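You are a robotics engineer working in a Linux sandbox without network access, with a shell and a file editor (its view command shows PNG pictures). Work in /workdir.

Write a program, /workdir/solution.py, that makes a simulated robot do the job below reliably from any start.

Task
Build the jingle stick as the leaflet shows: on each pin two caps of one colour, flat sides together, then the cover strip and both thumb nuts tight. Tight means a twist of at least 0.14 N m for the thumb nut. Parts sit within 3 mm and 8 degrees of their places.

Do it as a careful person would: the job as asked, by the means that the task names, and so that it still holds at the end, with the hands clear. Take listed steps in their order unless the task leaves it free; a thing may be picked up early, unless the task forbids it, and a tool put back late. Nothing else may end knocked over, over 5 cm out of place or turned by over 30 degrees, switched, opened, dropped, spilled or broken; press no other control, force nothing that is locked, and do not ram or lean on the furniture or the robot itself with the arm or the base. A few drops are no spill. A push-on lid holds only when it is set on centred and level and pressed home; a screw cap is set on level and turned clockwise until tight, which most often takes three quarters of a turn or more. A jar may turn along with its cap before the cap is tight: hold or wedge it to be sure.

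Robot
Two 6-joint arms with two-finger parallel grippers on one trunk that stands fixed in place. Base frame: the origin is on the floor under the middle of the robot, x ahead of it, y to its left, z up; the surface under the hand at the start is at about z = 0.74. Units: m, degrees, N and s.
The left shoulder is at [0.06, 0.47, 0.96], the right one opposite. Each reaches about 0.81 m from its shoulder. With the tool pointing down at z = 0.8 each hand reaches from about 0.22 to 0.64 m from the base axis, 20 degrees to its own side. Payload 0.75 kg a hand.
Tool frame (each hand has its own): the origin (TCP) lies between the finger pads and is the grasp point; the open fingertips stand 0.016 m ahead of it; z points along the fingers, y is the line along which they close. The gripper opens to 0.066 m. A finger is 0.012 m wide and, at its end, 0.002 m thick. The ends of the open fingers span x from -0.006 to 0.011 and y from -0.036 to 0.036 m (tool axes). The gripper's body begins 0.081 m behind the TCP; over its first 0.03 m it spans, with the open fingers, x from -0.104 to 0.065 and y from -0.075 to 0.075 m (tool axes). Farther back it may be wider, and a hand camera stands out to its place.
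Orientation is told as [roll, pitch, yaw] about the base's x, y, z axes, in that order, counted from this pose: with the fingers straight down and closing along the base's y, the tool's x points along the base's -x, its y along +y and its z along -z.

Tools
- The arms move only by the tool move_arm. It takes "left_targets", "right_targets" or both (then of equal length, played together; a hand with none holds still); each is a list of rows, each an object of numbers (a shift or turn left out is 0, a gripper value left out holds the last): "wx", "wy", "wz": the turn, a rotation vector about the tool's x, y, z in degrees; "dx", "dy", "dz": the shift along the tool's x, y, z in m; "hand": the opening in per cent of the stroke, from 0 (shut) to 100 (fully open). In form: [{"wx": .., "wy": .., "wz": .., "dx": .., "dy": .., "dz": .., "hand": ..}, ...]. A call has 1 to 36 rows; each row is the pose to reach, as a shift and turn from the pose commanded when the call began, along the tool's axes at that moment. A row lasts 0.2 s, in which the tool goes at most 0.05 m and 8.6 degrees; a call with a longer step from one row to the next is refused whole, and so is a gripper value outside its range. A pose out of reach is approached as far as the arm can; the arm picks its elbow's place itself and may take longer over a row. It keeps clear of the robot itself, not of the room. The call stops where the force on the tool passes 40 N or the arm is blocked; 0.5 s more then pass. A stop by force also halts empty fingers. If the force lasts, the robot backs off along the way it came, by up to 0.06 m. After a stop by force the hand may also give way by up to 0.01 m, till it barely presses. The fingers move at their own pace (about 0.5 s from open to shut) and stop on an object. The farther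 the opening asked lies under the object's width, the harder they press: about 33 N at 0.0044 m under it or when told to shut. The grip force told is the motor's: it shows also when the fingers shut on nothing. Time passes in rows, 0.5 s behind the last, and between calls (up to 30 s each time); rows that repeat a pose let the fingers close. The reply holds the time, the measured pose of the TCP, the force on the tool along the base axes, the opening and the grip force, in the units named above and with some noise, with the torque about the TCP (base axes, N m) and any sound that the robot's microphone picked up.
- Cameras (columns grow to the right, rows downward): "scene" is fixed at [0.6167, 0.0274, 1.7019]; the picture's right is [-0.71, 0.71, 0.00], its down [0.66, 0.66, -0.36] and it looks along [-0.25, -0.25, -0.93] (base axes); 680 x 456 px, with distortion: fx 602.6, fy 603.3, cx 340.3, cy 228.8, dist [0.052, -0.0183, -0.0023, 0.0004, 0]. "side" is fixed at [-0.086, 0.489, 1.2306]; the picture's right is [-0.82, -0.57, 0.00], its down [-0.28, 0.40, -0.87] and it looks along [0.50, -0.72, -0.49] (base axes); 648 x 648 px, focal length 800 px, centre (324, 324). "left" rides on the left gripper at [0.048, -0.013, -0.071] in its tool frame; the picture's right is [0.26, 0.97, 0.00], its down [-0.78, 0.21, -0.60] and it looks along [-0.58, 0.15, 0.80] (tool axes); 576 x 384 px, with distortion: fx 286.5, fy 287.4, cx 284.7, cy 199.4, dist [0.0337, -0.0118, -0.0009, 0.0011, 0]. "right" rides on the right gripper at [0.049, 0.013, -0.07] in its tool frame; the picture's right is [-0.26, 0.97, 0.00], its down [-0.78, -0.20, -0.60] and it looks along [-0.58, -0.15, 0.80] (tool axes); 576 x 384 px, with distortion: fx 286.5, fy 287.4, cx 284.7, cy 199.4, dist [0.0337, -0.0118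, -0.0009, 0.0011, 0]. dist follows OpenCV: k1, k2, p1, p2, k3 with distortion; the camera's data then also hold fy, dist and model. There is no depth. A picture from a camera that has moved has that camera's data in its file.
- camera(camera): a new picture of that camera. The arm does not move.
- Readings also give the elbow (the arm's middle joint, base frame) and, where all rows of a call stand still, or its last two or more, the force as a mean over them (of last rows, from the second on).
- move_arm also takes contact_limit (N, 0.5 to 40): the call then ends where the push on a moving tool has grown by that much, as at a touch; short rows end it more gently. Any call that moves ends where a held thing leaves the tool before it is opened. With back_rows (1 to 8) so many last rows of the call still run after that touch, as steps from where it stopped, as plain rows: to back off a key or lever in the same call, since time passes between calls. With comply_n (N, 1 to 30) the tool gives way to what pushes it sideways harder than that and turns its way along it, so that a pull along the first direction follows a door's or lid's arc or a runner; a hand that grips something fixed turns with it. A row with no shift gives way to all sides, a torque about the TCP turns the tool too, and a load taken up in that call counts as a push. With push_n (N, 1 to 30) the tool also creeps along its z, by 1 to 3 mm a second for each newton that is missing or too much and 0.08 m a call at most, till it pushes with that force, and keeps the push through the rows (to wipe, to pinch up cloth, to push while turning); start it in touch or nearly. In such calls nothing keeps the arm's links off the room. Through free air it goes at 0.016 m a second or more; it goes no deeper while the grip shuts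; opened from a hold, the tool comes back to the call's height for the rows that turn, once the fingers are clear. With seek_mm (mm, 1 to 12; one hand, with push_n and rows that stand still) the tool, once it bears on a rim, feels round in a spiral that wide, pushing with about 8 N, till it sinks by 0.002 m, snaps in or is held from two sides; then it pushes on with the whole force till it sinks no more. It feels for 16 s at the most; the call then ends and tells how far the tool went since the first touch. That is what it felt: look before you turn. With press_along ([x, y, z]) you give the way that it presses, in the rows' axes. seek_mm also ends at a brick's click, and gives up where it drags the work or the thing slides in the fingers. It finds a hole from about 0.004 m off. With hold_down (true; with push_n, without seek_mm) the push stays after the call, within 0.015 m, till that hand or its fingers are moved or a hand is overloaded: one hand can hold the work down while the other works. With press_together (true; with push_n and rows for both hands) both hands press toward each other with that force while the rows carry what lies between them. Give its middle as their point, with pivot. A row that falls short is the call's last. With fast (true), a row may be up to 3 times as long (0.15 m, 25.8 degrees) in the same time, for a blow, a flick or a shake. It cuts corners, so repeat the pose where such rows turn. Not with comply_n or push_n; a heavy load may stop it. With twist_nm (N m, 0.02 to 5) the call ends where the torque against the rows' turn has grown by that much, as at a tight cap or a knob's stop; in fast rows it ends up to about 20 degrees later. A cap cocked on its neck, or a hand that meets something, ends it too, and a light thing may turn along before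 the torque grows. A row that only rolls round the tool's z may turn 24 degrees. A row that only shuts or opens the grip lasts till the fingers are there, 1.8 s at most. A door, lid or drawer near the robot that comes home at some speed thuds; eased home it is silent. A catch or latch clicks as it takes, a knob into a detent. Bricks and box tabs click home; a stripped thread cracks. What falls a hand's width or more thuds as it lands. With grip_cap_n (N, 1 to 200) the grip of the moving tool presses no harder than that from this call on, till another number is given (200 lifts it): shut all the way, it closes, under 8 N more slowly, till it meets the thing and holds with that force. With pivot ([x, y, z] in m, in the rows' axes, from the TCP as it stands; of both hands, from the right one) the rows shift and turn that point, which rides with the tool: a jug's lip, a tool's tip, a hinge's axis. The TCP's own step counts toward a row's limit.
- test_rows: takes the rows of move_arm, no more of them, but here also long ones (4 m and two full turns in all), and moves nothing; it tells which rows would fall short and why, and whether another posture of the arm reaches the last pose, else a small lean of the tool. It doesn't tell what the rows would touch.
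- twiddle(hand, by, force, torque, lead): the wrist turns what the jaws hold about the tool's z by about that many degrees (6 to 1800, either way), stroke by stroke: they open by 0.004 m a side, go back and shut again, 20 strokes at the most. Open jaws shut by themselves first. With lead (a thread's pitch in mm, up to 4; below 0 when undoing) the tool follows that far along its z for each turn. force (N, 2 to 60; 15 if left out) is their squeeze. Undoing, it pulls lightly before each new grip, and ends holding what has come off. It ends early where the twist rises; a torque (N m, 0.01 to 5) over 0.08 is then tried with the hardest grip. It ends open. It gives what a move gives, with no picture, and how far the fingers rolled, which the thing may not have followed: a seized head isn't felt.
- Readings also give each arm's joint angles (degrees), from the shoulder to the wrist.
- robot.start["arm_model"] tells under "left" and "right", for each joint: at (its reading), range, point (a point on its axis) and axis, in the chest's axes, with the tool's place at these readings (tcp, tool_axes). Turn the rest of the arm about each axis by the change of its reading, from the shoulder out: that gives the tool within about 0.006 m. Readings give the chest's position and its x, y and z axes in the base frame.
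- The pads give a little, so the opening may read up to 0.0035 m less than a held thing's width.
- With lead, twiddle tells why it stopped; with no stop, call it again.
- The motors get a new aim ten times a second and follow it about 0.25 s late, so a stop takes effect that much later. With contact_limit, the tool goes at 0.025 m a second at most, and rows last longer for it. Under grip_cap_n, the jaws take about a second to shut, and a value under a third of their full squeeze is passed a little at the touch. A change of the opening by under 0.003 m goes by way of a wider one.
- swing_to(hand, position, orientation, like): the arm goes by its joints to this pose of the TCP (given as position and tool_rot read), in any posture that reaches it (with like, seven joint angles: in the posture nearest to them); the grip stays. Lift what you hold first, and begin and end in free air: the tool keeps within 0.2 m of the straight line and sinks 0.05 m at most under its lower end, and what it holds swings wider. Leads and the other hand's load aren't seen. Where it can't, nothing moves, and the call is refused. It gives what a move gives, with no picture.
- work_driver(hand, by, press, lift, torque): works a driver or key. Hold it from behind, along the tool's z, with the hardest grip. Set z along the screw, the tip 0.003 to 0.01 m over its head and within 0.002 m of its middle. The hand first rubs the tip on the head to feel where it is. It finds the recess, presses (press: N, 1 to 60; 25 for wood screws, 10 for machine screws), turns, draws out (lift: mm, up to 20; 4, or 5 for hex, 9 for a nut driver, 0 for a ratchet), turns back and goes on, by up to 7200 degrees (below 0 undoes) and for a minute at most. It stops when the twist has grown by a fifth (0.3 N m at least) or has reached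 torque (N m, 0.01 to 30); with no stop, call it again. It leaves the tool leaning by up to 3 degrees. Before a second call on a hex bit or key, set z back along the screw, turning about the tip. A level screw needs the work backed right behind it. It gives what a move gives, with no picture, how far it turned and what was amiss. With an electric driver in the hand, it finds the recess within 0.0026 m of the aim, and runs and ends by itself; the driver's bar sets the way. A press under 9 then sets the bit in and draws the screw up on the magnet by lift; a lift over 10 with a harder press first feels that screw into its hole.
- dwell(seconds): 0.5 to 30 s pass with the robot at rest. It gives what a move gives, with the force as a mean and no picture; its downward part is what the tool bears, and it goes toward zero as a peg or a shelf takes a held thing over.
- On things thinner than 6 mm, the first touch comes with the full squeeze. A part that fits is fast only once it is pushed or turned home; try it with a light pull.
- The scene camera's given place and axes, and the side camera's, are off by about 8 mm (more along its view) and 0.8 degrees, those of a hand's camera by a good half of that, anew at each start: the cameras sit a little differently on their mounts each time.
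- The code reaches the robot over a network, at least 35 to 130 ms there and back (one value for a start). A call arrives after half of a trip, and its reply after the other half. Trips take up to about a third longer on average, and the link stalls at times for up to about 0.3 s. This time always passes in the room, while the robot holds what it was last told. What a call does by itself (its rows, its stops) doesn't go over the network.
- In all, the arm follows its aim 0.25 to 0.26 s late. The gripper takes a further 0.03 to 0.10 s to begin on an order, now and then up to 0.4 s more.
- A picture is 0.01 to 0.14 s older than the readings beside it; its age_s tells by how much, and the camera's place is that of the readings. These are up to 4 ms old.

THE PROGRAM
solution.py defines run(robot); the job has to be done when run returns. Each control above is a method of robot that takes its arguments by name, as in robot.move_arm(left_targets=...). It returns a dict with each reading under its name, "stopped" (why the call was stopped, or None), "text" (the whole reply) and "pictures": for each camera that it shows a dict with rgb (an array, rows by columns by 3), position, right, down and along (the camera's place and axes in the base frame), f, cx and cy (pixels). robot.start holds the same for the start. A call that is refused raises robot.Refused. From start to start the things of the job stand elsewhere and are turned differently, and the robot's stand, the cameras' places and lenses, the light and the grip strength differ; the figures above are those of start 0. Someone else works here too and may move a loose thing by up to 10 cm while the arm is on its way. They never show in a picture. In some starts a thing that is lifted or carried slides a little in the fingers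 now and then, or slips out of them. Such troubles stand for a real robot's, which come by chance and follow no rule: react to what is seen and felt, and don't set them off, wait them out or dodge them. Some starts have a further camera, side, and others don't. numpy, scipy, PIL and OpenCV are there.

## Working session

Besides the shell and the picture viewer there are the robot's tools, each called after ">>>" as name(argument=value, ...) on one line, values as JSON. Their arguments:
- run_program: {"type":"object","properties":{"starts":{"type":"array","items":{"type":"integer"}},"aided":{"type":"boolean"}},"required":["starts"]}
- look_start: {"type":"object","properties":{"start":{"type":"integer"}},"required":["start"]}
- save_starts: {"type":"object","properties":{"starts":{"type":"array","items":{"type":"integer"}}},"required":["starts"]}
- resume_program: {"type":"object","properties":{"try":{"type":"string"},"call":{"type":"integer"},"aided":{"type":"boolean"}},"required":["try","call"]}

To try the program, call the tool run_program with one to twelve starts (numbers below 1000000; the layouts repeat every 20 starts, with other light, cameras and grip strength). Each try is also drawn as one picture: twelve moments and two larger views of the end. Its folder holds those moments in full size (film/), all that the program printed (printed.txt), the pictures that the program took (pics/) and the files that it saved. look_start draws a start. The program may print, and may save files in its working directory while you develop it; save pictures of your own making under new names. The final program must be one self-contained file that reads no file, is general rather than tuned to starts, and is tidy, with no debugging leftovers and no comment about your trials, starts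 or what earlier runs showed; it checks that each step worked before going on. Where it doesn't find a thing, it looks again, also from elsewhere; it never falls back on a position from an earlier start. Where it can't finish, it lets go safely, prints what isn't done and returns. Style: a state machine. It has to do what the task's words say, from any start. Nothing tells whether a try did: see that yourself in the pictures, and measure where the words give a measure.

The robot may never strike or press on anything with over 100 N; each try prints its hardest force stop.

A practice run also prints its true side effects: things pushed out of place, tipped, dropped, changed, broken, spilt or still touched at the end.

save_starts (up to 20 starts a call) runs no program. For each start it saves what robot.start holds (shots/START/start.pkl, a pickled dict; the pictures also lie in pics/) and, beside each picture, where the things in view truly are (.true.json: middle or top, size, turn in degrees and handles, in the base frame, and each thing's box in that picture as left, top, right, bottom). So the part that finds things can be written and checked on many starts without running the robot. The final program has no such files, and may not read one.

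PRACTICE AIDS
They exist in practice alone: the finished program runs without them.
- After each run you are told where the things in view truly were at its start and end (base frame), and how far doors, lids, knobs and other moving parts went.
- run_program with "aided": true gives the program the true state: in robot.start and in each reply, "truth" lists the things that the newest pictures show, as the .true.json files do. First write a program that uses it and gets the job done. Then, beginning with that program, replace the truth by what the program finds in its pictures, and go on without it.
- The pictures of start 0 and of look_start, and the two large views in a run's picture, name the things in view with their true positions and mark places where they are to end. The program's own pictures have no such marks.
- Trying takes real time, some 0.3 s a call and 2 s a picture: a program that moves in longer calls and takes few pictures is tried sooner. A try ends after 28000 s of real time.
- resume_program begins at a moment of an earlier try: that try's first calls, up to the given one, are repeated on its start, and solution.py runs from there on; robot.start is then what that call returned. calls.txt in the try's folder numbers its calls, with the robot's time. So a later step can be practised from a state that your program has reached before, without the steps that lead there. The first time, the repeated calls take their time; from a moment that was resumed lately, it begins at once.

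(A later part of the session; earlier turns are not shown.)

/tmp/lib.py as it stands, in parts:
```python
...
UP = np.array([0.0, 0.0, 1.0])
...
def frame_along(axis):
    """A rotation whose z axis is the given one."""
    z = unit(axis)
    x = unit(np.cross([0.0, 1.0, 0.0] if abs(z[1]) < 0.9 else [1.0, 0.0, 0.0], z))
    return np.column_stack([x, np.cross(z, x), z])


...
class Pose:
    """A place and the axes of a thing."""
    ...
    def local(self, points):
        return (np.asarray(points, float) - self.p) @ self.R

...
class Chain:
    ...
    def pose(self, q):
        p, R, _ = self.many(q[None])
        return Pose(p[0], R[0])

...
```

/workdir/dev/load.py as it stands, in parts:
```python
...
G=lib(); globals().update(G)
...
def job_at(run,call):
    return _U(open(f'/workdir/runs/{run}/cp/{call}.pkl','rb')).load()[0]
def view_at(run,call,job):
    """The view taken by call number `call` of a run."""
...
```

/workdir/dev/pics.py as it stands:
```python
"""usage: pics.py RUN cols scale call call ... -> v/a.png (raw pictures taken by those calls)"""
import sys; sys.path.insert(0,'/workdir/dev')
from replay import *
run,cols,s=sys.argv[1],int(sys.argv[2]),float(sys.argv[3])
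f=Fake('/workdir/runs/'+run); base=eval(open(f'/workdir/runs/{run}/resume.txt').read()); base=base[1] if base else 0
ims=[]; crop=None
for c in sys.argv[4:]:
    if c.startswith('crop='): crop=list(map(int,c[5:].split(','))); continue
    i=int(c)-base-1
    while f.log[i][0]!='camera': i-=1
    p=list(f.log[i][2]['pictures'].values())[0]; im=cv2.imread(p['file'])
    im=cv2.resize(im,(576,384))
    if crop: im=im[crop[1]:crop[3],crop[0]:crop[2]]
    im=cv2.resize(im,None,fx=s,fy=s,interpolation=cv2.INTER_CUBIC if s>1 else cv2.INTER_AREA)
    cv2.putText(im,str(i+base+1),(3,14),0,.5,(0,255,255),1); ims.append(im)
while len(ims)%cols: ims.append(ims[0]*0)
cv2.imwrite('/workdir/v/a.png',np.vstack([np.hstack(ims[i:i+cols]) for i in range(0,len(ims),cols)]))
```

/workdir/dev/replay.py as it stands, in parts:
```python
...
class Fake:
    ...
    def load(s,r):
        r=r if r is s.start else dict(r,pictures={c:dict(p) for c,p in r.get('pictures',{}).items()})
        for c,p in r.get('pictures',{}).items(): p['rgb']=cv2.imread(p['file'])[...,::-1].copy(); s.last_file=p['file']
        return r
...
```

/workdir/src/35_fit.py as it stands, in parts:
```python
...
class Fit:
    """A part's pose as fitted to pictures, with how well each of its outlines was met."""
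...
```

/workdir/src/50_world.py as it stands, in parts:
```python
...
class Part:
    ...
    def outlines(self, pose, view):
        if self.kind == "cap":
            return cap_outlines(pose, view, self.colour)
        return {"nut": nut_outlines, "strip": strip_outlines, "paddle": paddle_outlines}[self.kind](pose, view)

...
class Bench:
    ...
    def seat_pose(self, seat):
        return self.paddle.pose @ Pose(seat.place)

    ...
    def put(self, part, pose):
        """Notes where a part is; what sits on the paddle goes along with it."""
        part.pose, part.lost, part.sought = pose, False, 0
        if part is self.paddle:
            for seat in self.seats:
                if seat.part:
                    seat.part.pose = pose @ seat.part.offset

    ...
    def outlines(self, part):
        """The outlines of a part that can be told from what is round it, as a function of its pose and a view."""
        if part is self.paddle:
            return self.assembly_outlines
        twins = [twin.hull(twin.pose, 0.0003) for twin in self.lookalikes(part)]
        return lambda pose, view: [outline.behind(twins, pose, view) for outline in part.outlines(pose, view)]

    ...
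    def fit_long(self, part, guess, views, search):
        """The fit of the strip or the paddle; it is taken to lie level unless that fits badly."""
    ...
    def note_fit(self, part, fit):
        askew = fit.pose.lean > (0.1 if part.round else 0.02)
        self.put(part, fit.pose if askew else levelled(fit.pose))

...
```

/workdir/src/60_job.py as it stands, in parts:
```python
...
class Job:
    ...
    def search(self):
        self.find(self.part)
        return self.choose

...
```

```bash
cd /workdir; sed -n 300,314p src/60_job.py; cat src/55_plan.py
```

```text
        arm.grip(part.width + 0.009)
        arm.lift(0.045)

    def turn_over(self):
        """Passes a round part to the other hand, which grips it from the far side and so holds it the other way up."""
        giver, part = self.arm, self.part
        taker = next(arm for arm in self.arms if arm is not giver)
        taker.park()
        self.carry(self.planner.offer(giver, palm_up(self.held)))
        pose, views = giver.tool @ self.held, []

        def approach(gap):
            tool = self.planner.reception(taker, part, pose)
            return tool.shifted(-gap * tool.R[:, 2])

# ----------------------------------------------------------------------------------------------------------------------
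# Planning: which arm grips a part, and how
# ----------------------------------------------------------------------------------------------------------------------

def shortfall(value, wanted, scale):
    return max(0.0, wanted - value) / scale


def tool_yaw(tool):
    return float(np.arctan2(-tool.R[0, 1], tool.R[1, 1]))


class Grip:
    """A way to take a part: the arm, its tool's heading and lean, and what it costs."""

    def __init__(self, arm, yaw, tilt, cost):
        self.arm, self.yaw, self.tilt, self.cost = arm, yaw, tilt, cost


class Planner:
    PAD = np.array([0.0025, 0.0, 0.0118])
    TILTS = np.radians([0, 8, 16, 22, 28, 34])
    SPINS = np.radians(np.arange(-180, 180, 15))
    STEEPEST = np.radians(35)
    MEETING = np.array([0.4, 0.0, MAT_Z + 0.2])
    AWKWARD = 2.9

    def __init__(self, bench, arms):
        self.bench, self.arms = bench, arms

    def strain(self, arm, tool, width, columns, margin):
        """The cost of a tool pose: a twisted wrist, a stretched arm, little room. It is infinite if the pose won't do."""
        across = wrapped(tool_yaw(tool) - arm.bearing(tool.p))
        slack = min(arm.slack(tool), arm.slack(tool.shifted(0.04 * UP)))
        if abs(across) > np.radians(140) or slack < margin or angle_between(tool.R[:, 2], -UP) > self.STEEPEST + 0.03:
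            return np.inf
        points = tool.at(hand_points(width))
        room = self.bench.clearance(points, columns)
        if room < -0.003:
            return np.inf
        return (0.3 * across ** 2 + shortfall(slack, 0.06, 0.03) + shortfall(room, 0.005, 0.002)
                + shortfall(self.bench.elbow_room(points), 0.005, 0.02))

    def easiest(self, arm, tools, width, columns, margin):
        """The cheapest of the tool poses that the arm can take up, as (cost, pose), or None."""
        costs = [self.strain(arm, tool, width, columns, margin) for tool in tools]
        return next(((costs[k], tools[k]) for k in np.argsort(costs)[:5] if costs[k] < np.inf
                     and all(arm.posture(tools[k].shifted(height * UP)) is not None for height in (0.0, 0.045))), None)

    @staticmethod
    def grip_line(part, pose):
        """The heading that the tool must keep to, one way or the other; None for a round part that lies flat."""
        if not part.round:
            return pose.yaw
        return float(np.arctan2(pose.R[1, 2], pose.R[0, 2])) if pose.lean > 0.12 else None

    @staticmethod
    def rise(part, flat_up):
        """How far above its middle a round part is gripped."""
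        return 0.0015 if part.kind == "nut" else -0.0025 if flat_up else 0.001

    def grasp(self, part, pose, yaw, tilt, along=None):
        """The tool pose that grips a part lying at pose, heading about yaw, with the fingertips clear of what is below.
        Where that leaves only their lowest corner beside a round part, this corner goes to the part's middle."""
        line = self.grip_line(part, pose)
        if line is not None:
            yaw = line + np.pi * np.round(wrapped(yaw - line) / np.pi)
        if part.round:
            spot = pose.p + UP * (self.rise(part, pose.R[2, 2] > 0) if line is None else 0.0)
        elif part.kind == "strip":
            spot = pose.at(UP * STRIP_HEIGHT / 2)
        else:
            spot = pose.at([0.035 if along is None else along, 0.0, 0.007])
        R = tool_attitude(yaw, tilt)
        tool = Pose(spot - R @ self.PAD, R)
        below = self.bench.surroundings(part, pose)[0]
        tips = tool.at(np.concatenate([hand_points(width)[:12] for width in (part.width, part.opening)]))
        underside = np.clip(self.bench.headroom(part.hull(pose), below, 0.0), -0.004, 0.0008)
        lift = shortfall(self.bench.headroom(tips, below, 0.0), underside + (0.0001 if part.round else 0.0009), 1.0)
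        corner = (spot - tips[tips[:, 2].argmin()]) @ heading(yaw) * part.round * min(lift / 0.003, abs(tilt) / 0.4, 0.7)
        return tool.shifted(lift * UP + corner * heading(yaw))

    def grips(self, arm, part, pose):
        """Ways for an arm to take a part lying at pose, the most upright first."""
        line, columns = self.grip_line(part, pose), self.bench.surroundings(part, pose)[1]
        if line is None:
            choices = [(self.SPINS, tilt) for tilt in self.TILTS]
        else:
            tilts = sorted({*self.TILTS, *-self.TILTS}, key=abs)
            choices = [([yaw], tilt) for tilt in tilts for yaw in (line, line + np.pi)]
        for yaws, tilt in choices:
            if arm.slack(self.grasp(part, pose, arm.bearing(pose.p) if line is None else yaws[0], tilt)) > 0:
                best = self.easiest(arm, [self.grasp(part, pose, yaw, tilt) for yaw in yaws], part.opening, columns, 0.008)
                if best:
                    yield Grip(arm, tool_yaw(best[1]), tilt, best[0] + 3 * abs(tilt))

    def stance(self, arm, part, held, target, margin=0.0):
        """The easiest tool pose that puts a part, held like this, at target or a pose as good, as (cost, pose), or None."""
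        spins = self.SPINS if part.round else (0.0, np.pi) if part.kind == "strip" else (0.0,)
        tools = [target @ spun(spin) @ held.inverse() for spin in spins]
        return self.easiest(arm, tools, part.width + 0.008, self.bench.surroundings(part, target)[1], margin)

    @staticmethod
    def righting(held, spare=0.0):
        """The turn, in tool axes, that brings a held part's axis to within spare of the hand's."""
        return turn(unit(np.cross(held.R[:, 2], -UP)) * max(0.0, angle_between(held.R[:, 2], -UP) - spare))

    def tippable(self, held):
        """How a part would be held if it leaned in the hand no more than the hand can make up for."""
        return Pose(held.p, self.righting(held, self.STEEPEST) @ held.R)

    def route(self, part, pose, target, tipping=False):
        """The best grip that brings a part from pose to target, or None. With tipping it may be let go aslant."""
        options = []
        for arm in self.arms:
            if length((target.p - arm.chain.shoulder)[:2]) > 0.72:
                continue
            for grip in self.grips(arm, part, pose):
                if options and 3 * abs(grip.tilt) > min(option.cost for option in options):
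                    break
                held = palm_up(self.grasp(part, pose, grip.yaw, grip.tilt).inverse() @ pose)
                lean = angle_between(held.R[:, 2], -UP)
                stance = self.stance(arm, part, self.tippable(held) if tipping else held, target, 0.012)
                if stance:
                    grip.cost += stance[0] + 2 * lean + 12 * shortfall(self.STEEPEST, lean, 1.0)
                    options.append(grip)
        return min(options, key=lambda option: option.cost, default=None)

    # Passing a part from hand to hand, with the tools level and facing each other

    def offer(self, arm, held):
        """The tool pose in which an arm holds a round part out to the other."""
        R = turn([-arm.sign * np.pi / 2, 0.0, 0.0]) @ HAND_DOWN @ self.righting(held)
        return Pose(self.MEETING - R @ held.p, R)

    def reception(self, arm, part, pose):
        """The tool pose that grips an offered part, with the fingers crosswise to those that hold it."""
        R = turn([-arm.sign * np.pi / 2, 0.0, 0.0]) @ yawed(arm.sign * np.pi / 2) @ HAND_DOWN
        return Pose(pose.p - R @ (self.PAD + UP * self.rise(part, pose.R[:, 2] @ R[:, 2] < 0)), R)

    # Places on the mat

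    def spots(self, part, pitch):
        """Poses in which a part would lie free on the mat, with the room round it: (room, pose)."""
        board, columns = self.bench.board, self.bench.columns(part)
        own = part.columns(Pose(np.zeros(3)))
        own = own[::2] if len(own) > 1 else own
        if part.round:
            yaws, z = [0.0], part.hull(Pose(np.zeros(3)))[:, 2].max()
        else:
            lengthwise = board.yaw + np.pi / 2 + np.pi * np.round(wrapped(part.pose.yaw - board.yaw - np.pi / 2) / np.pi)
            yaws, z = lengthwise + np.radians([0, -7, 7, -14, 14]), 0.0
        for x in np.arange(-0.12, 0.121, pitch):
            for y in np.arange(-0.32, 0.321, 0.02):
                for yaw in yaws:
                    pose = Pose(board.at([x, y, z]), yawed(yaw))
                    centres = pose.at(own[:, :3] * [1, 1, 0])
                    borne = own[:, 0] < NECK
                    if (self.bench.inside_board(centres) - own[:, 2])[borne].min() > 0.004:
                        apart = np.linalg.norm(centres[:, None, :2] - columns[:, :2], axis=2) - columns[:, 2]
                        yield (apart - own[:, 2:3]).min(initial=1.0), pose

    def turners(self, paddle):
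        """For each stud of a paddle with this pose, the arm that turns its nut, and the least slack that they have."""
        studs = paddle.at([[x, 0, NUT_HOME + 0.013] for x in STUD_X])
        arms = self.arms if studs[0, 1] > studs[1, 1] else self.arms[::-1]
        return arms, min(arm.slack(Pose(stud, HAND_DOWN)) for arm, stud in zip(arms, studs))

    def workable(self):
        """Whether the paddle lies flat, and so that one hand can hold it while the other turns a nut, either way round."""
        paddle = self.bench.paddle.pose
        return paddle.lean < 0.02 and self.turners(paddle)[1] > 0.012

    def paddle_move(self):
        """The grip and the target of a move that makes the paddle workable, or None."""
        paddle, options = self.bench.paddle, []
        for room, pose in self.spots(paddle, 0.01):
            slack = self.turners(pose)[1]
            if room > 0.008 and slack > 0.02:
                edge = self.bench.inside_board(pose.at([[x, 0, 0] for x in STUD_X])).min()
                cost = (shortfall(room, 0.03, 0.008) + shortfall(slack, 0.06, 0.02) + shortfall(edge, 0.04, 0.01)
                        + 4 * length(pose.p - paddle.pose.p) + abs(np.cos(pose.yaw - self.bench.board.yaw)))
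                options.append((cost, pose))
        for _, pose in sorted(options, key=lambda option: option[0])[:25]:
            grip = self.route(paddle, paddle.pose, pose)
            if grip:
                return grip, pose
        return None

    def staging(self, part, arms, near):
        """Free places on the mat for a part, the handiest first: within easy reach of the arms, and close to near."""
        def cost(room, pose):
            slack = min(arm.slack(Pose(pose.p, HAND_DOWN)) for arm in arms)
            return (shortfall(room, 0.04, 0.01) + shortfall(slack, 0.04, 0.02) + 3 * length(pose.p - near)
                    + shortfall(self.bench.inside_board(pose.p[None])[0], 0.05, 0.01))

        spots = [spot for spot in self.spots(part, 0.02) if spot[0] > 0.012]
        return [pose for _, pose in sorted(spots, key=lambda spot: cost(*spot))]

    def removal(self, part):
        """The grip and the place of a move that lays a part on the mat, or None."""
        arms = [min(self.arms, key=lambda arm: length(part.pose.p - arm.chain.shoulder))]
        for spot in self.staging(part, arms, part.pose.p)[:6]:
            grip = self.route(part, part.pose, spot, tipping=True)
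            if grip:
                return grip, spot
        return None

    def detour(self, part, target, most):
        """The grip and the place of a move after which a part lies flat and costs less than most to take to target."""
        arms = [min(self.arms, key=lambda arm: length(pose.p - arm.chain.shoulder)) for pose in (part.pose, target)]
        for spot in self.staging(part, arms, part.pose.p)[:12]:
            grip = self.route(part, part.pose, spot, tipping=True)
            onward = grip and self.route(part, spot if part.flat_up else spot @ FLIP, target)
            if onward and onward.cost < most:
                return grip, spot
        return None
```

```bash
cd /workdir; cat src/35_fit.py; cat dev/t5.py; cat dev/tr.sh
```

```text
# ----------------------------------------------------------------------------------------------------------------------
# Measuring a part: its outline is laid onto the edges in the pictures
# ----------------------------------------------------------------------------------------------------------------------

class Outline:
    """Points of a part's edges, in its own axes, with the picture whose values fall off across them."""

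    def __init__(self, points, along, inside, score, rough=0.0, least=0.35):
        self.points, self.along, self.inside = points, along, inside
        self.score, self.least, self.hidden = score, least, np.zeros(len(points), bool)
        self.rough = np.broadcast_to(rough, len(points))

    def behind(self, hulls, pose, view):
        """Leaves out the points that fall on other things, which are given by points on their rims."""
        uv = view.pixels(pose.at(self.points))
        for hull in hulls:
            corners = cv2.convexHull(view.pixels(hull).astype(np.float32))[:, 0]
            sides, spans = np.roll(corners, -1, 0) - corners, uv[:, None] - corners
            self.hidden |= (sides[:, 0] * spans[..., 1] > sides[:, 1] * spans[..., 0]).all(1)
        return self

    def riding(self, offset, play):
        """The outline as one of the thing that its part rides on."""
        self.points, self.inside, self.along = offset.at(self.points), offset.at(self.inside), self.along @ offset.R.T
        self.rough = self.rough + play
        return self


def circle(radius, centre, count):
    """Points of a level circle and its directions there."""
    angles = np.arange(count) * 2 * np.pi / count
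    out = np.column_stack([np.cos(angles), np.sin(angles), np.zeros(count)])
    return centre + radius * out, np.cross(UP, out)


def disc_edge(radius, centre, count, score, least=0.35):
    points, along = circle(radius, centre, count)
    return Outline(points, along, np.tile(centre, (count, 1)), score, least=least)


def round_edge(pose, view, rings, count, score):
    """The silhouette of a round part made of rings (radius, height, roughness)."""
    circles = [circle(radius, UP * z, count) for radius, z, _ in rings]
    points, along = (np.concatenate(part) for part in zip(*circles))
    keep = cv2.convexHull(view.pixels(pose.at(points)).astype(np.float32), returnPoints=False)[:, 0]
    rough = np.repeat([ring[2] for ring in rings], count)
    return Outline(points[keep], along[keep], points[keep] * [0, 0, 1], score, rough[keep])


def slab_edge(pose, view, sides, height, score, pitch=0.004, rough=0.0):
    """The silhouette of a slab along sides ((x, y), (x, y)) that run anticlockwise round it."""
    points, along = [], []
    for a, b in np.array(sides):
        count = int(length(b - a) / pitch) + 2
        points.append(np.linspace(a, b, count))
        along.append(np.tile(unit(b - a), (count, 1)))
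    points, along = (np.pad(np.concatenate(part), ((0, 0), (0, 1))) for part in (points, along))
    outward = np.cross(along, UP)
    eye = pose.local(view.pose.p)
    facing = ((eye - points) * outward).sum(1) > 0
    points[:, 2] = np.where(facing == (eye[2] > 0), 0.0, height)
    return Outline(points, along, points - 0.003 * outward, score, rough)


def mirrored(*sides):
    """Sides on the -y flank of a slab, and their twins on the other flank."""
    return list(sides) + [((b[0], -b[1]), (a[0], -a[1])) for a, b in sides]


def cap_outlines(pose, view, colour):
    """A cap's z axis points out of its flat side."""
    rings = [(0.0152, -CAP_HEIGHT / 2, 0.6 * MM), (0.0133, 0.0018, 0.2 * MM)]
    return [round_edge(pose, view, rings, 63, view.score(colour)),
            disc_edge(CAP_HOLE, UP * 0.0028, 20, -strength(view, colour), 0.15)]


def nut_outlines(pose, view):
    """The knurled side mirrors what is round it, so the far rim shows less well than the near one."""
    eye = unit(pose.local(view.pose.p))
    rings = [(NUT_RADIUS, s * NUT_HEIGHT / 2, (0.15 if s * eye[2] > -0.45 else 0.6) * MM) for s in (1, -1)]
    hole = disc_edge(NUT_HOLE, UP * np.sign(eye[2]) * NUT_HEIGHT / 2, 16, None, 0.2)
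    hole.hidden |= abs(eye[2]) < 0.45
    return [round_edge(pose, view, rings, 40, view.score("brass")), hole]


def strip_outlines(pose, view):
    (x, y), top = STRIP_HALF, STRIP_HEIGHT * (pose.local(view.pose.p)[2] > 0)
    sides = mirrored(((0.003 - x, -y), (x - 0.003, -y))) + [((s * x, -s * 0.008), (s * x, s * 0.008)) for s in (1, -1)]
    holes = [(at, STUD_HOLE) for at in STUD_X] + [(at, PIN_HOLE) for at in PIN_X.values()]
    dark_wood = view.score("wood") - view.score("mat") - 1.6 * view.level
    return [slab_edge(pose, view, sides, STRIP_HEIGHT, dark_wood, 0.006),
            *(disc_edge(radius, np.array([at, 0, top]), 12, None, 0.2) for at, radius in holes)]


def stud_outline(pose, view, x):
    """The tip of a stud that stands out of the strip."""
    rings = [(0.0025, -0.007, 0.0), (0.0025, -0.0013, 0.0), (0.0017, 0.0, 0.0)]
    tip = Pose([x, 0.0, STUD_TOP])
    edge = round_edge(pose @ tip, view, rings, 28, None)
    edge.hidden |= edge.points[:, 2] < -0.005
    edge.least = 0.2
    return edge.riding(tip, 0.0)


def paddle_outlines(pose, view):
    """The paddle's x axis runs from the middle of the pins to the handle."""
    head = mirrored(((-0.114, -HEAD_HALF), (0.118, -HEAD_HALF))) + [((HEAD_END, 0.011), (HEAD_END, -0.011))]
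    for x, radius, middle in ((HEAD_END + HEAD_CORNER, HEAD_CORNER, 225), (NECK - NECK_CORNER, NECK_CORNER, 315)):
        arc = [x, radius - HEAD_HALF] + radius * np.array([heading(np.radians(middle + by))[:2] for by in (-30, 0, 30)])
        head += mirrored(*zip(arc, arc[1:]))
    neck = np.linspace([NECK, -0.0095, PADDLE_TOP], [NECK, 0.0095, PADDLE_TOP], 8)
    handle = mirrored(((0.14, -0.0123), (0.222, -0.0145)), ((0.2335, -0.0125), (0.2385, -0.0065)))
    rings = (0.009, PADDLE_TOP), (0.009, POST_TOP), (0.003, STUD_TOP)
    posts = [pose.at(np.concatenate([circle(radius, [x, 0, z], 12)[0] for radius, z in rings])) for x in STUD_X]
    found = [slab_edge(pose, view, head, PADDLE_TOP, (view.score("wood") - view.score("mat")) / 1.5),
             slab_edge(pose, view, handle, PADDLE_TOP, view.score("red"), rough=0.6 * MM),
             Outline(neck, np.tile([0.0, 1.0, 0.0], (8, 1)), neck + [0.003, 0, 0], view.score("red")),
             *(disc_edge(DOT_RADIUS, np.array([x, 0, PADDLE_TOP]), 20, view.score(colour)) for colour, x in PIN_X.items())]
    return [outline.behind(posts, pose, view) for outline in found]


class Fit:
    """A part's pose as fitted to pictures, with how well each of its outlines was met."""

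    def __init__(self, outlines, guess, views, spread, search=0.004, frames=None):
        """spread: how far guess may be off, in its shifts and turns. frames: per view, the frame that guess is in."""
        self.pose = guess
        frames = frames or [Pose(np.zeros(3))] * len(views)
        blurs = len(outlines(frames[0] @ guess, views[0]))
        x, spread = np.zeros(6 + blurs), np.r_[spread, np.full(blurs, 0.45)]
        for reach in [search] + [r for r in (0.008, 0.004, 0.002, 0.0012, 0.001) if r < search or r == 0.001]:
            edges = [self.edges(outlines, frame, view, reach) for frame, view in zip(frames, views)]

            def misses(x):
                pose = guess.nudged(x[:6])
                return [((view.pixels((frame @ pose).at(e["points"])) - e["edge"]) * e["normal"]).sum(1)
                        + x[6:][e["part"]] for frame, view, e in zip(frames, views, edges)]

            def residuals(x):
                return np.concatenate([(m / e["noise"])[e["found"]] for m, e in zip(misses(x), edges)])

            x, covariance = solve(residuals, x, spread, 3)
            self.pose = guess.nudged(x[:6])
        self.error = np.sqrt(np.diag(covariance))[:6]
        self.cost = self.strain = float(np.sum((x / np.maximum(spread, 1e-9)) ** 2))
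        self.met, self.shown = [], []
        for miss, e in zip(misses(x), edges):
            ratio = np.where(e["found"], np.abs(miss) / e["noise"], 3.0)
            self.cost += float(np.where(e["shown"], np.minimum(ratio, 3.0) ** 2, 2.0).sum())
            self.met.append(np.bincount(e["part"], (ratio < 2.5) & e["shown"]))
            self.shown.append(np.bincount(e["part"], e["shown"]))
            e["miss"] = miss
        self.sightings = edges

    def edges(self, outlines, frame, view, reach):
        pose = frame @ self.pose
        parts = []
        for index, outline in enumerate(outlines(pose, view)):
            points = pose.at(outline.points)
            scale = view.lens.f[0] / np.maximum(view.pose.local(points)[:, 2], 0.05)
            uv, normal = view.normals(points, outline.along @ pose.R.T, pose.at(outline.inside))
            shown = view.sees(points) & ~outline.hidden
            pixels = float(np.clip(reach * np.median(scale[shown] if shown.any() else scale), 1.5, 30))
            offset, found = view.edges(uv, normal, outline.score, pixels, outline.least)
            noise = np.hypot(np.hypot(0.4, outline.rough * scale), (reach > 0.001) * pixels / 6)
            parts.append(dict(points=outline.points, edge=uv + normal * offset[:, None], normal=normal, noise=noise,
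                              found=found & shown, shown=shown, part=np.full(len(uv), index)))
        return {key: np.concatenate([part[key] for part in parts]) for key in parts[0]}

    def support(self):
        """The share of the visible points that lie on an edge; a view that disagrees with the others pulls it down."""
        met, shown = np.sum(self.met, 1), np.sum(self.shown, 1)
        return float(min(met.sum() / max(shown.sum(), 20), 0.15 + np.min(met / np.maximum(shown, 20))))

    def weakest(self):
        """The support of the worst outline that shows well."""
        met, shown = np.sum(self.met, 0), np.sum(self.shown, 0)
        return float(np.min(met[shown >= 12] / shown[shown >= 12], initial=1.0))


"""re-measure paddle (and part) offline: t5.py RUN call [call..]"""
import sys,os; sys.path.insert(0,'/workdir/dev')
from load import *
run=sys.argv[1]; calls=list(map(int,sys.argv[2:]))
cps=sorted(int(x[:-4]) for x in os.listdir(f'/workdir/runs/{run}/cp')); job=job_at(run,max(c for c in cps if c<calls[0])); b=job.bench
G['note']=lambda *a:print(*a)
views=[view_at(run,c,job) for c in calls]
if job.held:
    for v in views: v.hide(job.part.hull(v.tool@job.held,0.002))
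else: b.put(job.part,Pose(b.seat_pose(job.seat).p,job.part.pose.R))
import time; t=time.time()
F=b.fit_long(b.paddle,b.paddle.pose,views,0.006); print(time.time()-t,F.pose.p*1e3,(F.pose.p-b.paddle.pose.p)*1e3,F.met,F.shown,F.error*1e3,F.support(),F.weakest())
fits=[F]
if not job.held:
    b.note_fit(b.paddle,F); P=b.fit_round(job.part,b.seat_pose(job.seat).p,views); fits.append(P)
    print(b.seat_pose(job.seat).local(P.pose.p)*1e3,P.pose.R[:,2],P.met,P.shown,b.believable(job.part,P))
save(overlay(views[-1],fits))
#!/bin/sh
# tr.sh RUN from to [regex]
awk -v a=$2 -v b=$3 '$1>=a && $1<=b' /workdir/runs/$1/trace.txt | grep -E "${4:-.}" | sed 's/\.0000//g' | cut -c1-${W:-200}
```

```bash
cd /workdir; cat runs/032_start35/printed.txt | head -30; dev/tr.sh 032_start35 60 100 | cut -c1-260
```

```text
check_seat: the lower blue cap does not sit right
check_seat: the lower blue cap does not sit right
check_seat: the lower blue cap does not sit right
check_seat: the lower blue cap does not sit right
Not done: the lower blue cap is not in place; the upper blue cap is not in place; the lower yellow cap is not in place; the lower green cap is not in place; the lower red cap is not in place; the upper yellow cap is not in place; the upper green cap is not in place; the upper red cap is not in place; the cover strip is not in place; the thumb nut at the head is not in place; the thumb nut at the handle is not in place
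62 measure blue cap [0.3361 0.1987 0.7592] moved [-0.02 0.04 -0.07] 0 lean 0.4741 [65 20] [65 20] [0.04 0.03]
64 grasp miss [-0.21 0.71 -0.60] [-0.20 -0.10 -0.10]
65 width 0.0303 24
67 costs 93.6 77.7
67 in hand [2.60 0.06 9.87] slid [-0.22 0.06 -0.11] [-2.24 -0.29 -0.00] [50 20] [54 20] 0.0303 24.2
67 == place blue cap the lower blue cap
69 costs 81.7 72.4
69 in hand [2.71 0.05 9.80] slid [0.11 -0.01 -0.07] [-0.73 -0.31 0.00] [51 20] [54 20] 0.0303 23.8
71 costs 92.1 82.5
71 in hand [2.76 0.03 9.72] slid [0.05 -0.03 -0.08] [-0.40 0.11 -0.00] [50 20] [54 20] 0.0303 23.8
71 measure paddle [0.4197 0.0135 0.7489] moved [0.10 0.16 -0.18] -0.0028 lean 0.2279 [35 0 0 18 12 0 0] [37 0 0 20 12 0 0] [0.04 0.03]
73 costs 82.3 73.8
73 in hand [2.81 0.04 9.64] slid [0.05 0.01 -0.08] [-0.49 -0.23 0.00] [51 20] [54 20] 0.0303 24.4
77 thread True [-2.35 -2.32 -8.11] [-0.50 0.10 -0.80]
78 costs 196.4 198.8
78 in hand [2.89 0.24 9.63] slid [0.08 0.21 -0.01] [1.17 -1.58 0.02] [51 11] [54 20] 0.0303 24.1
79 down miss [-0.39 0.81 -0.64] [-4.90 3.80 0.50]
81 == check_seat blue cap the lower blue cap
84 measure paddle [0.4193 0.0122 0.7476] moved [-0.37 -1.27 -1.35] 0.1136 lean 0.2968 [109 47 1 0 20 19 19] [121 50 1 0 20 20 20] [0.03 0.11]
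84 measure blue cap [0.4198 0.0792 0.7584] moved [0.02 1.01 -5.19] 0 lean 3.22 [61 2] [63 20] [0.08 0.12]
84 seated [-1.01 0.02 -5.19] 0
84 SETBACK the lower blue cap does not sit right
84 == recover blue cap the lower blue cap
84 == choose blue cap the lower blue cap
84 == search paddle None
86 found paddle [0.4196 0.0145 0.7495] [-0.00 -0.00 1] -90.2 0.98
86 == choose paddle None
86 == fetch nut the lower blue cap
86 == pick blue cap the lower blue cap
87 grip right 30.0 0 0.0035 None
91 measure blue cap [0.4065 -0.3164 0.7597] moved [-0.59 0.58 0.63] 0 lean 1.11 [63 20] [63 20] [0.05 0.05]
94 measure blue cap [0.4064 -0.3164 0.7595] moved [-0.03 0.01 -0.14] 0 lean 1.19 [63 20] [63 20] [0.05 0.04]
97 grasp miss [-1.04 0.57 -0.63] [-0.40 -0.50 0.20]
98 width 0.0314 23.9
100 costs 116.9 123.5
100 in hand [2.83 -0.17 13.4] slid [-0.87 -0.17 0.00] [-0.29 0.16 0.00] [47 20] [54 20] 0.0314 24.2
100 == turn_over blue cap the lower blue cap
```

```bash
cd /workdir; cat dev/load.py; sed -n 290,303p src/60_job.py; python dev/pics.py 032_start35 2 1.3 78 82 84 86; grep -E "^(8[0-6]) " runs/032_start35/calls.txt | cut -c1-200
```

```text
import sys,json; sys.path.insert(0,'/workdir/dev')
from replay import *
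G=lib(); globals().update(G)
def survey(run):
    """All hand views of a run, calibrated."""
    f=Fake(run); arms={s:Arm(f,s) for s in SIDES}; views=[]
    for n,k,r in f.log:
        if n=='camera':
            if k['camera'] in SIDES:
                r=f.load(r); a=arms[k['camera']]; v=View(r['pictures'][a.side],a.cast,a); v.raw=r['pictures'][a.side]['rgb']; v.file=f.last_file; views.append(v)
        elif 'refused' not in r:
            for a in arms.values(): a.take(r)
    return f,arms,views
def zoom(view,centre,half,k,curves=(),img=None):
    c=view.pixels(np.array(centre)); h=int(half*view.scale(np.array(centre))); n=k
    s=n/(2*h+1); xs,ys=np.meshgrid((np.arange(n)+.5)/s-h-.5+c[0],(np.arange(n)+.5)/s-h-.5+c[1])
    im=cv2.remap(view.raw if img is None else img,xs.astype(np.float32),ys.astype(np.float32),cv2.INTER_CUBIC)
    for pts in curves:
        uv=(view.pixels(pts)-c+h+.5)*s-.5
        for p in uv:
            if np.abs(p).max()<1e4: cv2.circle(im,tuple(np.round(p*16).astype(int)),10,(255,0,255),-1,cv2.LINE_AA,4)
    return im
def ring(c,r,n=24):
    a=np.arange(n)*2*np.pi/n; return np.array(c)+r*np.stack([np.cos(a),np.sin(a),0*a],1)
def sheet(ims,cols,out):
    while len(ims)%cols: ims.append(ims[0]*0)
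    cv2.imwrite(out,np.vstack([np.hstack(ims[i:i+cols]) for i in range(0,len(ims),cols)])[...,::-1])
import pickle as _pk
class _U(_pk.Unpickler):
    def persistent_load(s,k): return None if k=='robot' else G[k]
G['checkpoint']=lambda *a:None
def job_at(run,call):
    return _U(open(f'/workdir/runs/{run}/cp/{call}.pkl','rb')).load()[0]
def view_at(run,call,job):
    """The view taken by call number `call` of a run."""
    f=Fake('/workdir/runs/'+run); base=eval(open(f'/workdir/runs/{run}/resume.txt').read()); base=base[1] if base else 0
    arms={a.side:a for a in job.arms}
    for n,k,r in f.log[:call-base]:
        if n!='camera' and 'refused' not in r:
            for a in job.arms: a.take(r)
    n,k,r=f.log[call-base-1]; assert n=='camera',n
    r=f.load(r); a=arms[k['camera']]; v=View(r['pictures'][a.side],a.cast,a); v.raw=r['pictures'][a.side]['rgb']; v.file=f.last_file
    return v
def overlay(view,fits=(),s=2,gain=1.0,frame=None):
    im=cv2.resize(np.clip(view.raw*gain,0,255).astype(np.uint8),None,fx=s,fy=s,interpolation=cv2.INTER_CUBIC)
    cs,_=cv2.findContours(cv2.resize((view.free>0.5).astype(np.uint8),None,fx=s,fy=s,interpolation=0),cv2.RETR_LIST,cv2.CHAIN_APPROX_NONE)
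    cv2.drawContours(im,cs,-1,(0,255,255),1)
    for F in fits:
        e=F.sightings[-1]; uv=view.pixels(((frame@F.pose) if frame else F.pose).at(e['points']))
        for p,ok,sh,m,n in zip(uv,e['found'],e['shown'],e['miss'],e['noise']):
            if sh: cv2.circle(im,tuple(np.round(((p+.5)*s-.5)*16).astype(int)),18,(0,255,0) if ok and abs(m)<2.5*n else (255,0,255),-1,cv2.LINE_AA,4)
    return im
def save(im,f='/workdir/v/a.png'): cv2.imwrite(f,im[...,::-1])
            if not stance:
                raise Setback(f"the {self.part} can't be brought to its place as it is held")
            tool = stance[1]
        return tool.shifted(height * UP)

    def let_go(self):
        """Opens the fingers a little, and lifts them clear."""
        arm, part = self.arm, self.part
        self.bench.put(part, arm.tool @ self.held)
        self.held = None
        arm.grip(part.width + 0.009)
        arm.lift(0.045)

    def turn_over(self):
80 149.9 s move_arm
81 152.5 s move_arm
82 152.7 s camera
83 156.8 s move_arm
84 157.0 s camera
85 161.2 s move_arm
86 161.3 s camera
```

View /workdir/v/a.png

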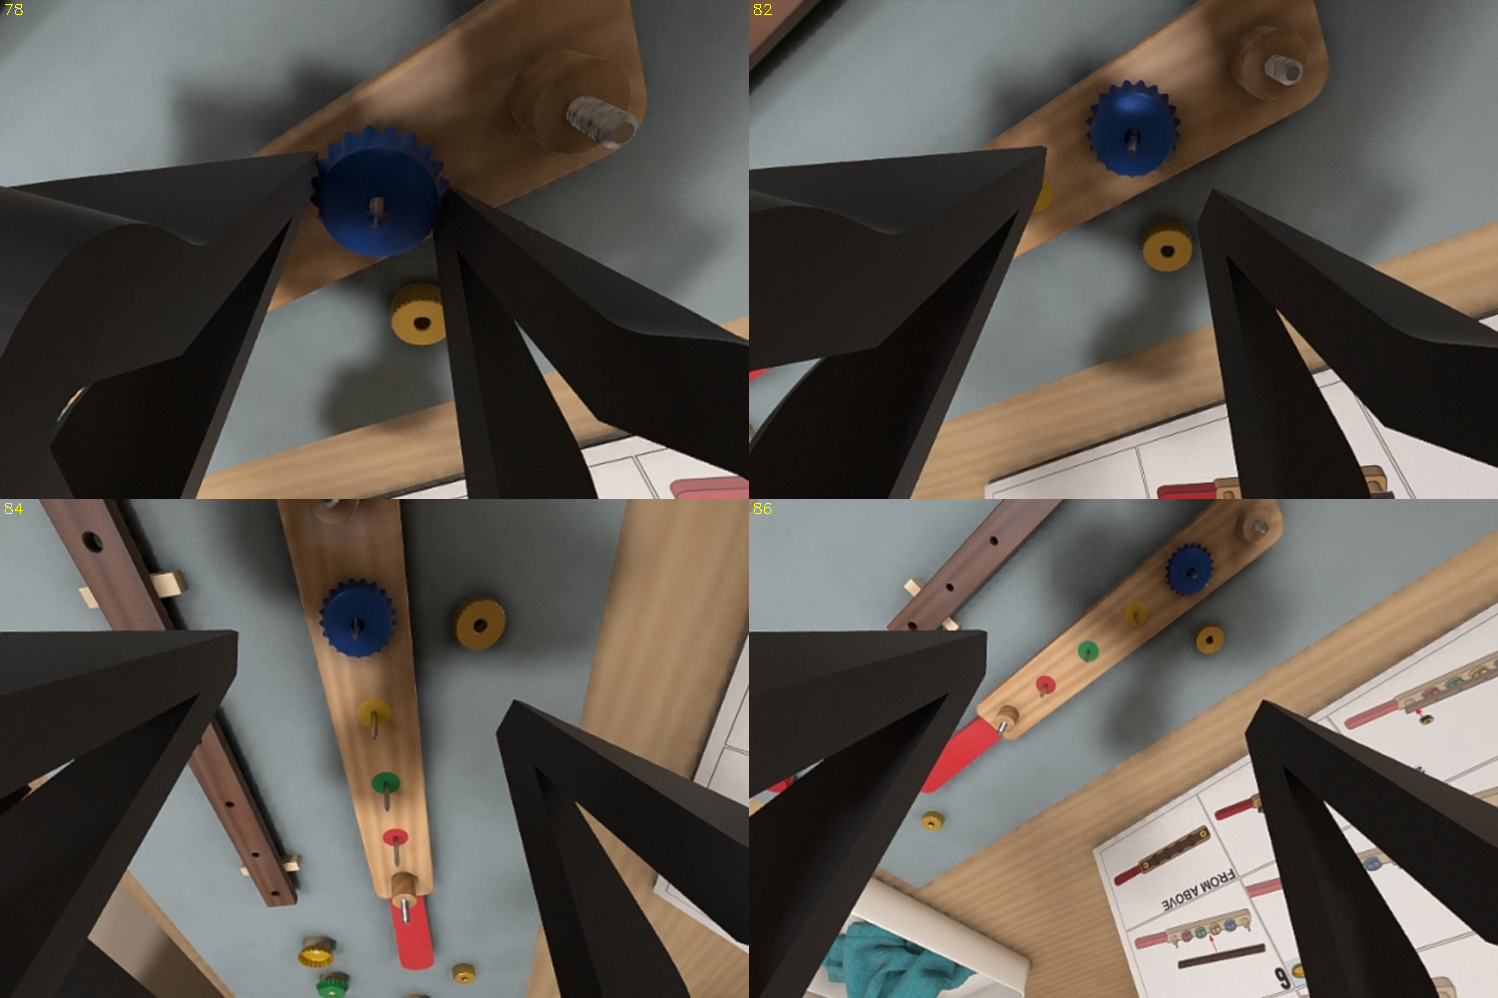

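```bash
cd /workdir; cat > dev/t6.py <<'EOF'
"""all check_seat events of runs: fits with each face. t6.py RUN.."""
import sys,os,re; sys.path.insert(0,'/workdir/dev')
from load import *
G['note']=lambda *a:None
np.set_printoptions(precision=1,suppress=True,linewidth=200)
for run in sys.argv[1:]:
    tr=open(f'/workdir/runs/{run}/trace.txt').read().splitlines()
    calls=open(f'/workdir/runs/{run}/calls.txt').read().splitlines()
    cams=[int(l.split()[0]) for l in calls if l.endswith('camera')]
    for i,l in enumerate(tr):
        if '== check_seat' not in l or 'cap' not in l: continue
        c0=int(l.split()[0]); nxt=next(int(m.split()[0]) for m in tr[i+1:] if '==' in m)
        cs=[c for c in cams if c0<c<=nxt]
        job=job_at(run,c0); b=job.bench; part,seat=job.part,job.seat
        if job.held or not part or part.kind!='cap': print('skip',c0); continue
        views=[view_at(run,c,job) for c in cs]
        b.put(part,Pose(b.seat_pose(seat).p,part.pose.R))
        F=b.fit_long(b.paddle,b.paddle.pose,views,0.006); b.note_fit(b.paddle,F)
        out=[]
        for up in (seat.flat_up,not seat.flat_up):
            P=Fit(b.outlines(part),Pose(b.seat_pose(seat).p,frame_along(UP if up else -UP)),views,(0.006,0.006,0.006,.05,.05,0),0.005)
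            out.append(f"{b.seat_pose(seat).local(P.pose.p)*1e3} c{P.cost:.0f} l{np.degrees(P.pose.lean):.0f} {np.sum(P.met,0)}/{np.sum(P.shown,0)}")
        print(run[-2:],c0,seat.name[4:],' | '.join(out),flush=True)
EOF
time python dev/t6.py 032_start35
```

```text
35 81 lower blue cap [-1.2  0.   1.7] c556 l5 [105.  19.]/[130.  40.] | [-1.   0.  -5.2] c555 l3 [112.   6.]/[126.  40.]
35 126 lower blue cap [ 0.6 -0.4  3.3] c278 l4 [39.  0.]/[39.  0.] | [0.7 0.2 0.1] c234 l2 [60.  0.]/[60.  0.]
35 179 lower blue cap [0.9 0.6 5.4] c247 l2 [67.  0.]/[67.  0.] | [ 0.6  0.8 -0.7] c229 l5 [67.  0.]/[67.  0.]
35 233 lower blue cap [-1.1  0.3  5.9] c225 l4 [67.  0.]/[67.  0.] | [-0.8  0.2  0. ] c217 l3 [67.  0.]/[67.  0.]
real	0m3.173s
user	0m3.164s
sys	0m0.080s
```

```bash
cd /workdir; for s in 31 21 23 32 30; do echo == $s; grep -E "seated|SETBACK" runs/032_start$s/trace.txt | cut -c1-120; done
```

```text
== 31
109 seated [-0.15 0.20 0.99] 0
140 seated [0.14 -0.25 0.13] 0
175 seated [-0.52 -0.58 0.59] 0
204 seated [-0.5167 0.2722 0.8555] 0
215 SETBACK stopped in row 6 (right hand): the held thing left the tool; the commanded pose is now the measured one
251 seated [0.11 1.15 0.77] 0
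279 seated [-0.74 0.07 1.09] 0
329 SETBACK the green cap can't be brought to its place as it is held
374 seated [1.02 0.09 4.68] 15.8
374 SETBACK the upper green cap does not sit right
425 seated [-0.27 0.66 1.27] 0
453 seated [-0.58 0.06 0.49] 0
537 seated [-0.55 0.69 -0.45] 0.0000
586 seated [-0.15 0.19 -0.22] 0
619 seated [0.27 0.12 1.06] 0
734 SETBACK the paddle is not where it was
740 SETBACK the paddle is not where it was
746 SETBACK the paddle is not where it was
== 21
106 seated [1.12 0.65 -0.10] 0
139 seated [-0.56 0.57 -0.22] 0
169 seated [1.50 0.36 -0.14] 0
201 seated [-0.11 0.23 0.44] 5.88
230 seated [0.21 0.06 2.00] 0
258 seated [1.36 0.36 0.89] 0
316 seated [1.27 -1.04 0.49] 0
347 seated [0.41 0.57 1.07] 0
422 seated [-0.48 0.58 -0.44] 0.0000
453 seated [-0.62 -0.09 -0.67] 0
484 seated [0.01 0.10 -0.16] 0
== 23
73 SETBACK the blue cap is not in the hand as it was
144 seated [0.73 0.70 1.39] 0
172 seated [0.31 -0.95 0.33] 0
200 seated [-0.65 -0.99 1.09] 0
231 seated [-1.30 -0.01 0.24] 0
259 seated [-0.31 1.01 0.49] 7.02
289 seated [-0.80 0.08 0.52] 0
321 seated [0.09 -0.67 1.46] 0
352 seated [-0.23 1.00 0.57] 0
383 seated [0.87 0.29 1.44] 0.0000
412 seated [0.49 0.42 0.15] 0
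445 seated [-0.20 -0.27 0.40] 0
== 32
110 seated [-1.14 0.03 0.90] 0
141 seated [-1.00 0.24 0.35] 0
172 seated [1.29 0.17 0.41] 0
205 seated [0.04 -0.72 1.48] 0
235 seated [-1.06 0.14 3.11] 8.44
235 SETBACK the lower red cap does not sit right
269 seated [0.73 -0.75 1.58] 0
324 seated [0.48 -1.20 0.23] 0
358 SETBACK the red cap is not where it was
413 seated [0.89 -1.07 0.93] 0
442 seated [-1.07 0.82 -0.35] 0
474 seated [-0.25 -0.24 0.54] 0
505 seated [0.05 0.16 0.49] 0
== 30
58 SETBACK the nut is not where it was
115 seated [0.52 -0.42 1.21] 0
167 seated [0.31 -1.03 0.64] 0
198 seated [-0.4715 -0.4051 0.8728] 0
253 seated [0.75 0.48 0.59] 0
303 SETBACK the red cap can't be brought to its place as it is held
306 SETBACK stopped in row 8 (right hand): the held thing left the tool; the commanded pose is now the measured one
317 SETBACK the red cap is not where it was
384 seated [1.50 -0.16 -0.54] 0
437 seated [2.63 -0.51 0.23] 0
514 seated [1.14 -0.01 0.57] 0
565 seated [1.97 0.48 -0.06] 0
654 SETBACK the paddle is not where it was
664 SETBACK the paddle is not where it was
698 SETBACK the paddle is not where it was
708 SETBACK the paddle is not where it was
```

```bash
cd /workdir; cat > dev/truth.py <<'EOF'
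"""truth.py RUN regex calls"""
import sys,pickle,re
run=sys.argv[1]; log=pickle.load(open(f'/workdir/runs/{run}/log.pkl','rb'))
if isinstance(log,dict): print(log.keys()); log=log.get('log',log)
if isinstance(log,tuple): log=[x for x in log if isinstance(x,list)][0]
base=eval(open(f'/workdir/runs/{run}/resume.txt').read()); base=base[1] if base else 0
for c in map(int,sys.argv[3:]):
    n,k,r=log[c-base-1]
    for t in r.get('truth') or []:
        s=str(t)
        if re.search(sys.argv[2],s): print(c,n,s[:260])
EOF
python dev/truth.py 032_start32 'red' 233 235 358 ; python dev/truth.py 032_start31 'green' 372 374; python dev/t6.py 032_start32 032_start31
```

```text
233 camera {'name': 'red jingle cap', 'centre': [0.27, -0.171, 0.766], 'size': [0.032, 0.032, 0.006], 'yaw': 155.0, 'tilt': 180, 'foot_top_z': [0.763, 0.769]}
233 camera {'name': 'red jingle cap', 'centre': [0.408, 0.051, 0.76], 'size': [0.032, 0.032, 0.006], 'yaw': 93.0, 'tilt': 0, 'foot_top_z': [0.757, 0.763]}
235 camera {'name': 'red jingle cap', 'centre': [0.27, -0.171, 0.766], 'size': [0.032, 0.032, 0.006], 'yaw': 155.0, 'tilt': 180, 'foot_top_z': [0.763, 0.769]}
235 camera {'name': 'red jingle cap', 'centre': [0.408, 0.051, 0.76], 'size': [0.032, 0.032, 0.006], 'yaw': 93.0, 'tilt': 0, 'foot_top_z': [0.757, 0.763]}
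358 camera {'name': 'red jingle cap', 'centre': [0.273, -0.185, 0.766], 'size': [0.032, 0.032, 0.006], 'yaw': 154.0, 'tilt': 180, 'foot_top_z': [0.763, 0.769]}
358 camera {'name': 'red jingle cap', 'centre': [0.268, -0.173, 0.775], 'size': [0.032, 0.032, 0.006], 'yaw': 155.0, 'tilt': 48, 'foot_top_z': [0.756, 0.794]}
372 camera {'name': 'green jingle cap', 'centre': [0.27, -0.155, 0.766], 'size': [0.032, 0.032, 0.006], 'yaw': 136.0, 'tilt': 180, 'foot_top_z': [0.763, 0.769]}
372 camera {'name': 'green jingle cap', 'centre': [0.269, -0.156, 0.777], 'size': [0.032, 0.032, 0.006], 'yaw': 109.0, 'tilt': 24, 'foot_top_z': [0.765, 0.789]}
374 camera {'name': 'green jingle cap', 'centre': [0.27, -0.155, 0.766], 'size': [0.032, 0.032, 0.006], 'yaw': 136.0, 'tilt': 180, 'foot_top_z': [0.763, 0.769]}
374 camera {'name': 'green jingle cap', 'centre': [0.269, -0.156, 0.777], 'size': [0.032, 0.032, 0.006], 'yaw': 109.0, 'tilt': 24, 'foot_top_z': [0.765, 0.789]}
32 107 lower blue cap [-1.1  0.   0.9] c145 l1 [130.  33.]/[130.  40.] | [-1.5 -0.2 -3.5] c423 l5 [126.   2.]/[126.  40.]
32 138 upper blue cap [-1.   0.2  0.4] c224 l1 [74.  0.]/[74.  0.] | [-0.9  0.3  5.7] c284 l1 [76.  0.]/[77.  0.]
32 169 lower yellow cap [1.3 0.2 0.4] c180 l1 [130.  29.]/[130.  40.] | [ 1.4  0.2 -4.6] c416 l7 [126.   5.]/[126.  40.]
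32 202 lower green cap [ 0.  -0.7  1.5] c203 l1 [125.  30.]/[130.  40.] | [-0.  -0.7 -4.2] c441 l3 [125.   1.]/[126.  40.]
32 232 lower red cap [-1.1  0.1  3.1] c327 l8 [130.  18.]/[130.  40.] | [-0.6  0.1 -3.5] c433 l2 [126.   0.]/[126.  40.]
32 266 upper yellow cap [ 0.7 -0.7  1.6] c224 l1 [74.  0.]/[74.  0.] | [ 0.8 -0.6  7. ] c285 l1 [74.  0.]/[78.  0.]
32 321 upper green cap [ 0.5 -1.2  0.2] c224 l1 [74.  0.]/[74.  0.] | [ 0.7 -1.   5. ] c290 l1 [72.  0.]/[75.  0.]
32 355 upper red cap [-1.2 -4.6  3. ] c704 l4 [25.  0.]/[80.  0.] | [ 1.6  0.3 -4.4] c293 l1 [33.  0.]/[34.  0.]
32 410 upper red cap [ 0.9 -1.1  0.9] c219 l2 [76.  0.]/[76.  0.] | [ 0.8 -1.   6.5] c291 l1 [75.  0.]/[79.  0.]
31 106 lower blue cap [-0.1  0.2  1. ] c182 l0 [128.  27.]/[128.  40.] | [-0.2  0.2 -4.5] c385 l3 [126.   4.]/[126.  40.]
31 137 upper blue cap [ 0.1 -0.3  0.1] c232 l1 [73.  0.]/[73.  0.] | [-0.  -0.2  5.9] c257 l1 [74.  0.]/[75.  0.]
31 172 lower yellow cap [-0.5 -0.6  0.6] c253 l1 [126.  24.]/[130.  40.] | [-0.5 -0.6 -4.1] c430 l4 [125.   8.]/[130.  40.]
31 201 lower green cap [-0.5  0.3  0.9] c234 l1 [128.  26.]/[130.  40.] | [-0.4  0.1 -4.4] c446 l3 [124.   1.]/[126.  40.]
31 248 lower red cap [0.1 1.1 0.8] c320 l3 [109.  22.]/[112.  40.] | [-0.   0.7 -3.2] c453 l3 [107.   5.]/[110.  40.]
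31 276 upper yellow cap [-0.7  0.1  1.1] c229 l2 [74.  0.]/[74.  0.] | [-0.8 -0.1  6.8] c278 l2 [76.  0.]/[77.  0.]
31 371 upper green cap [1.  0.1 4.7] c272 l16 [75.  0.]/[75.  0.] | [ 1.7 -1.   7.9] c421 l6 [63.  0.]/[78.  0.]
31 422 upper green cap [-0.3  0.7  1.3] c224 l0 [74.  0.]/[74.  0.] | [-0.2  0.5  7. ] c271 l1 [76.  0.]/[78.  0.]
31 450 upper red cap [-0.6  0.1  0.5] c237 l1 [73.  0.]/[73.  0.] | [-0.4 -0.2  4.6] c309 l4 [68.  0.]/[73.  0.]
```

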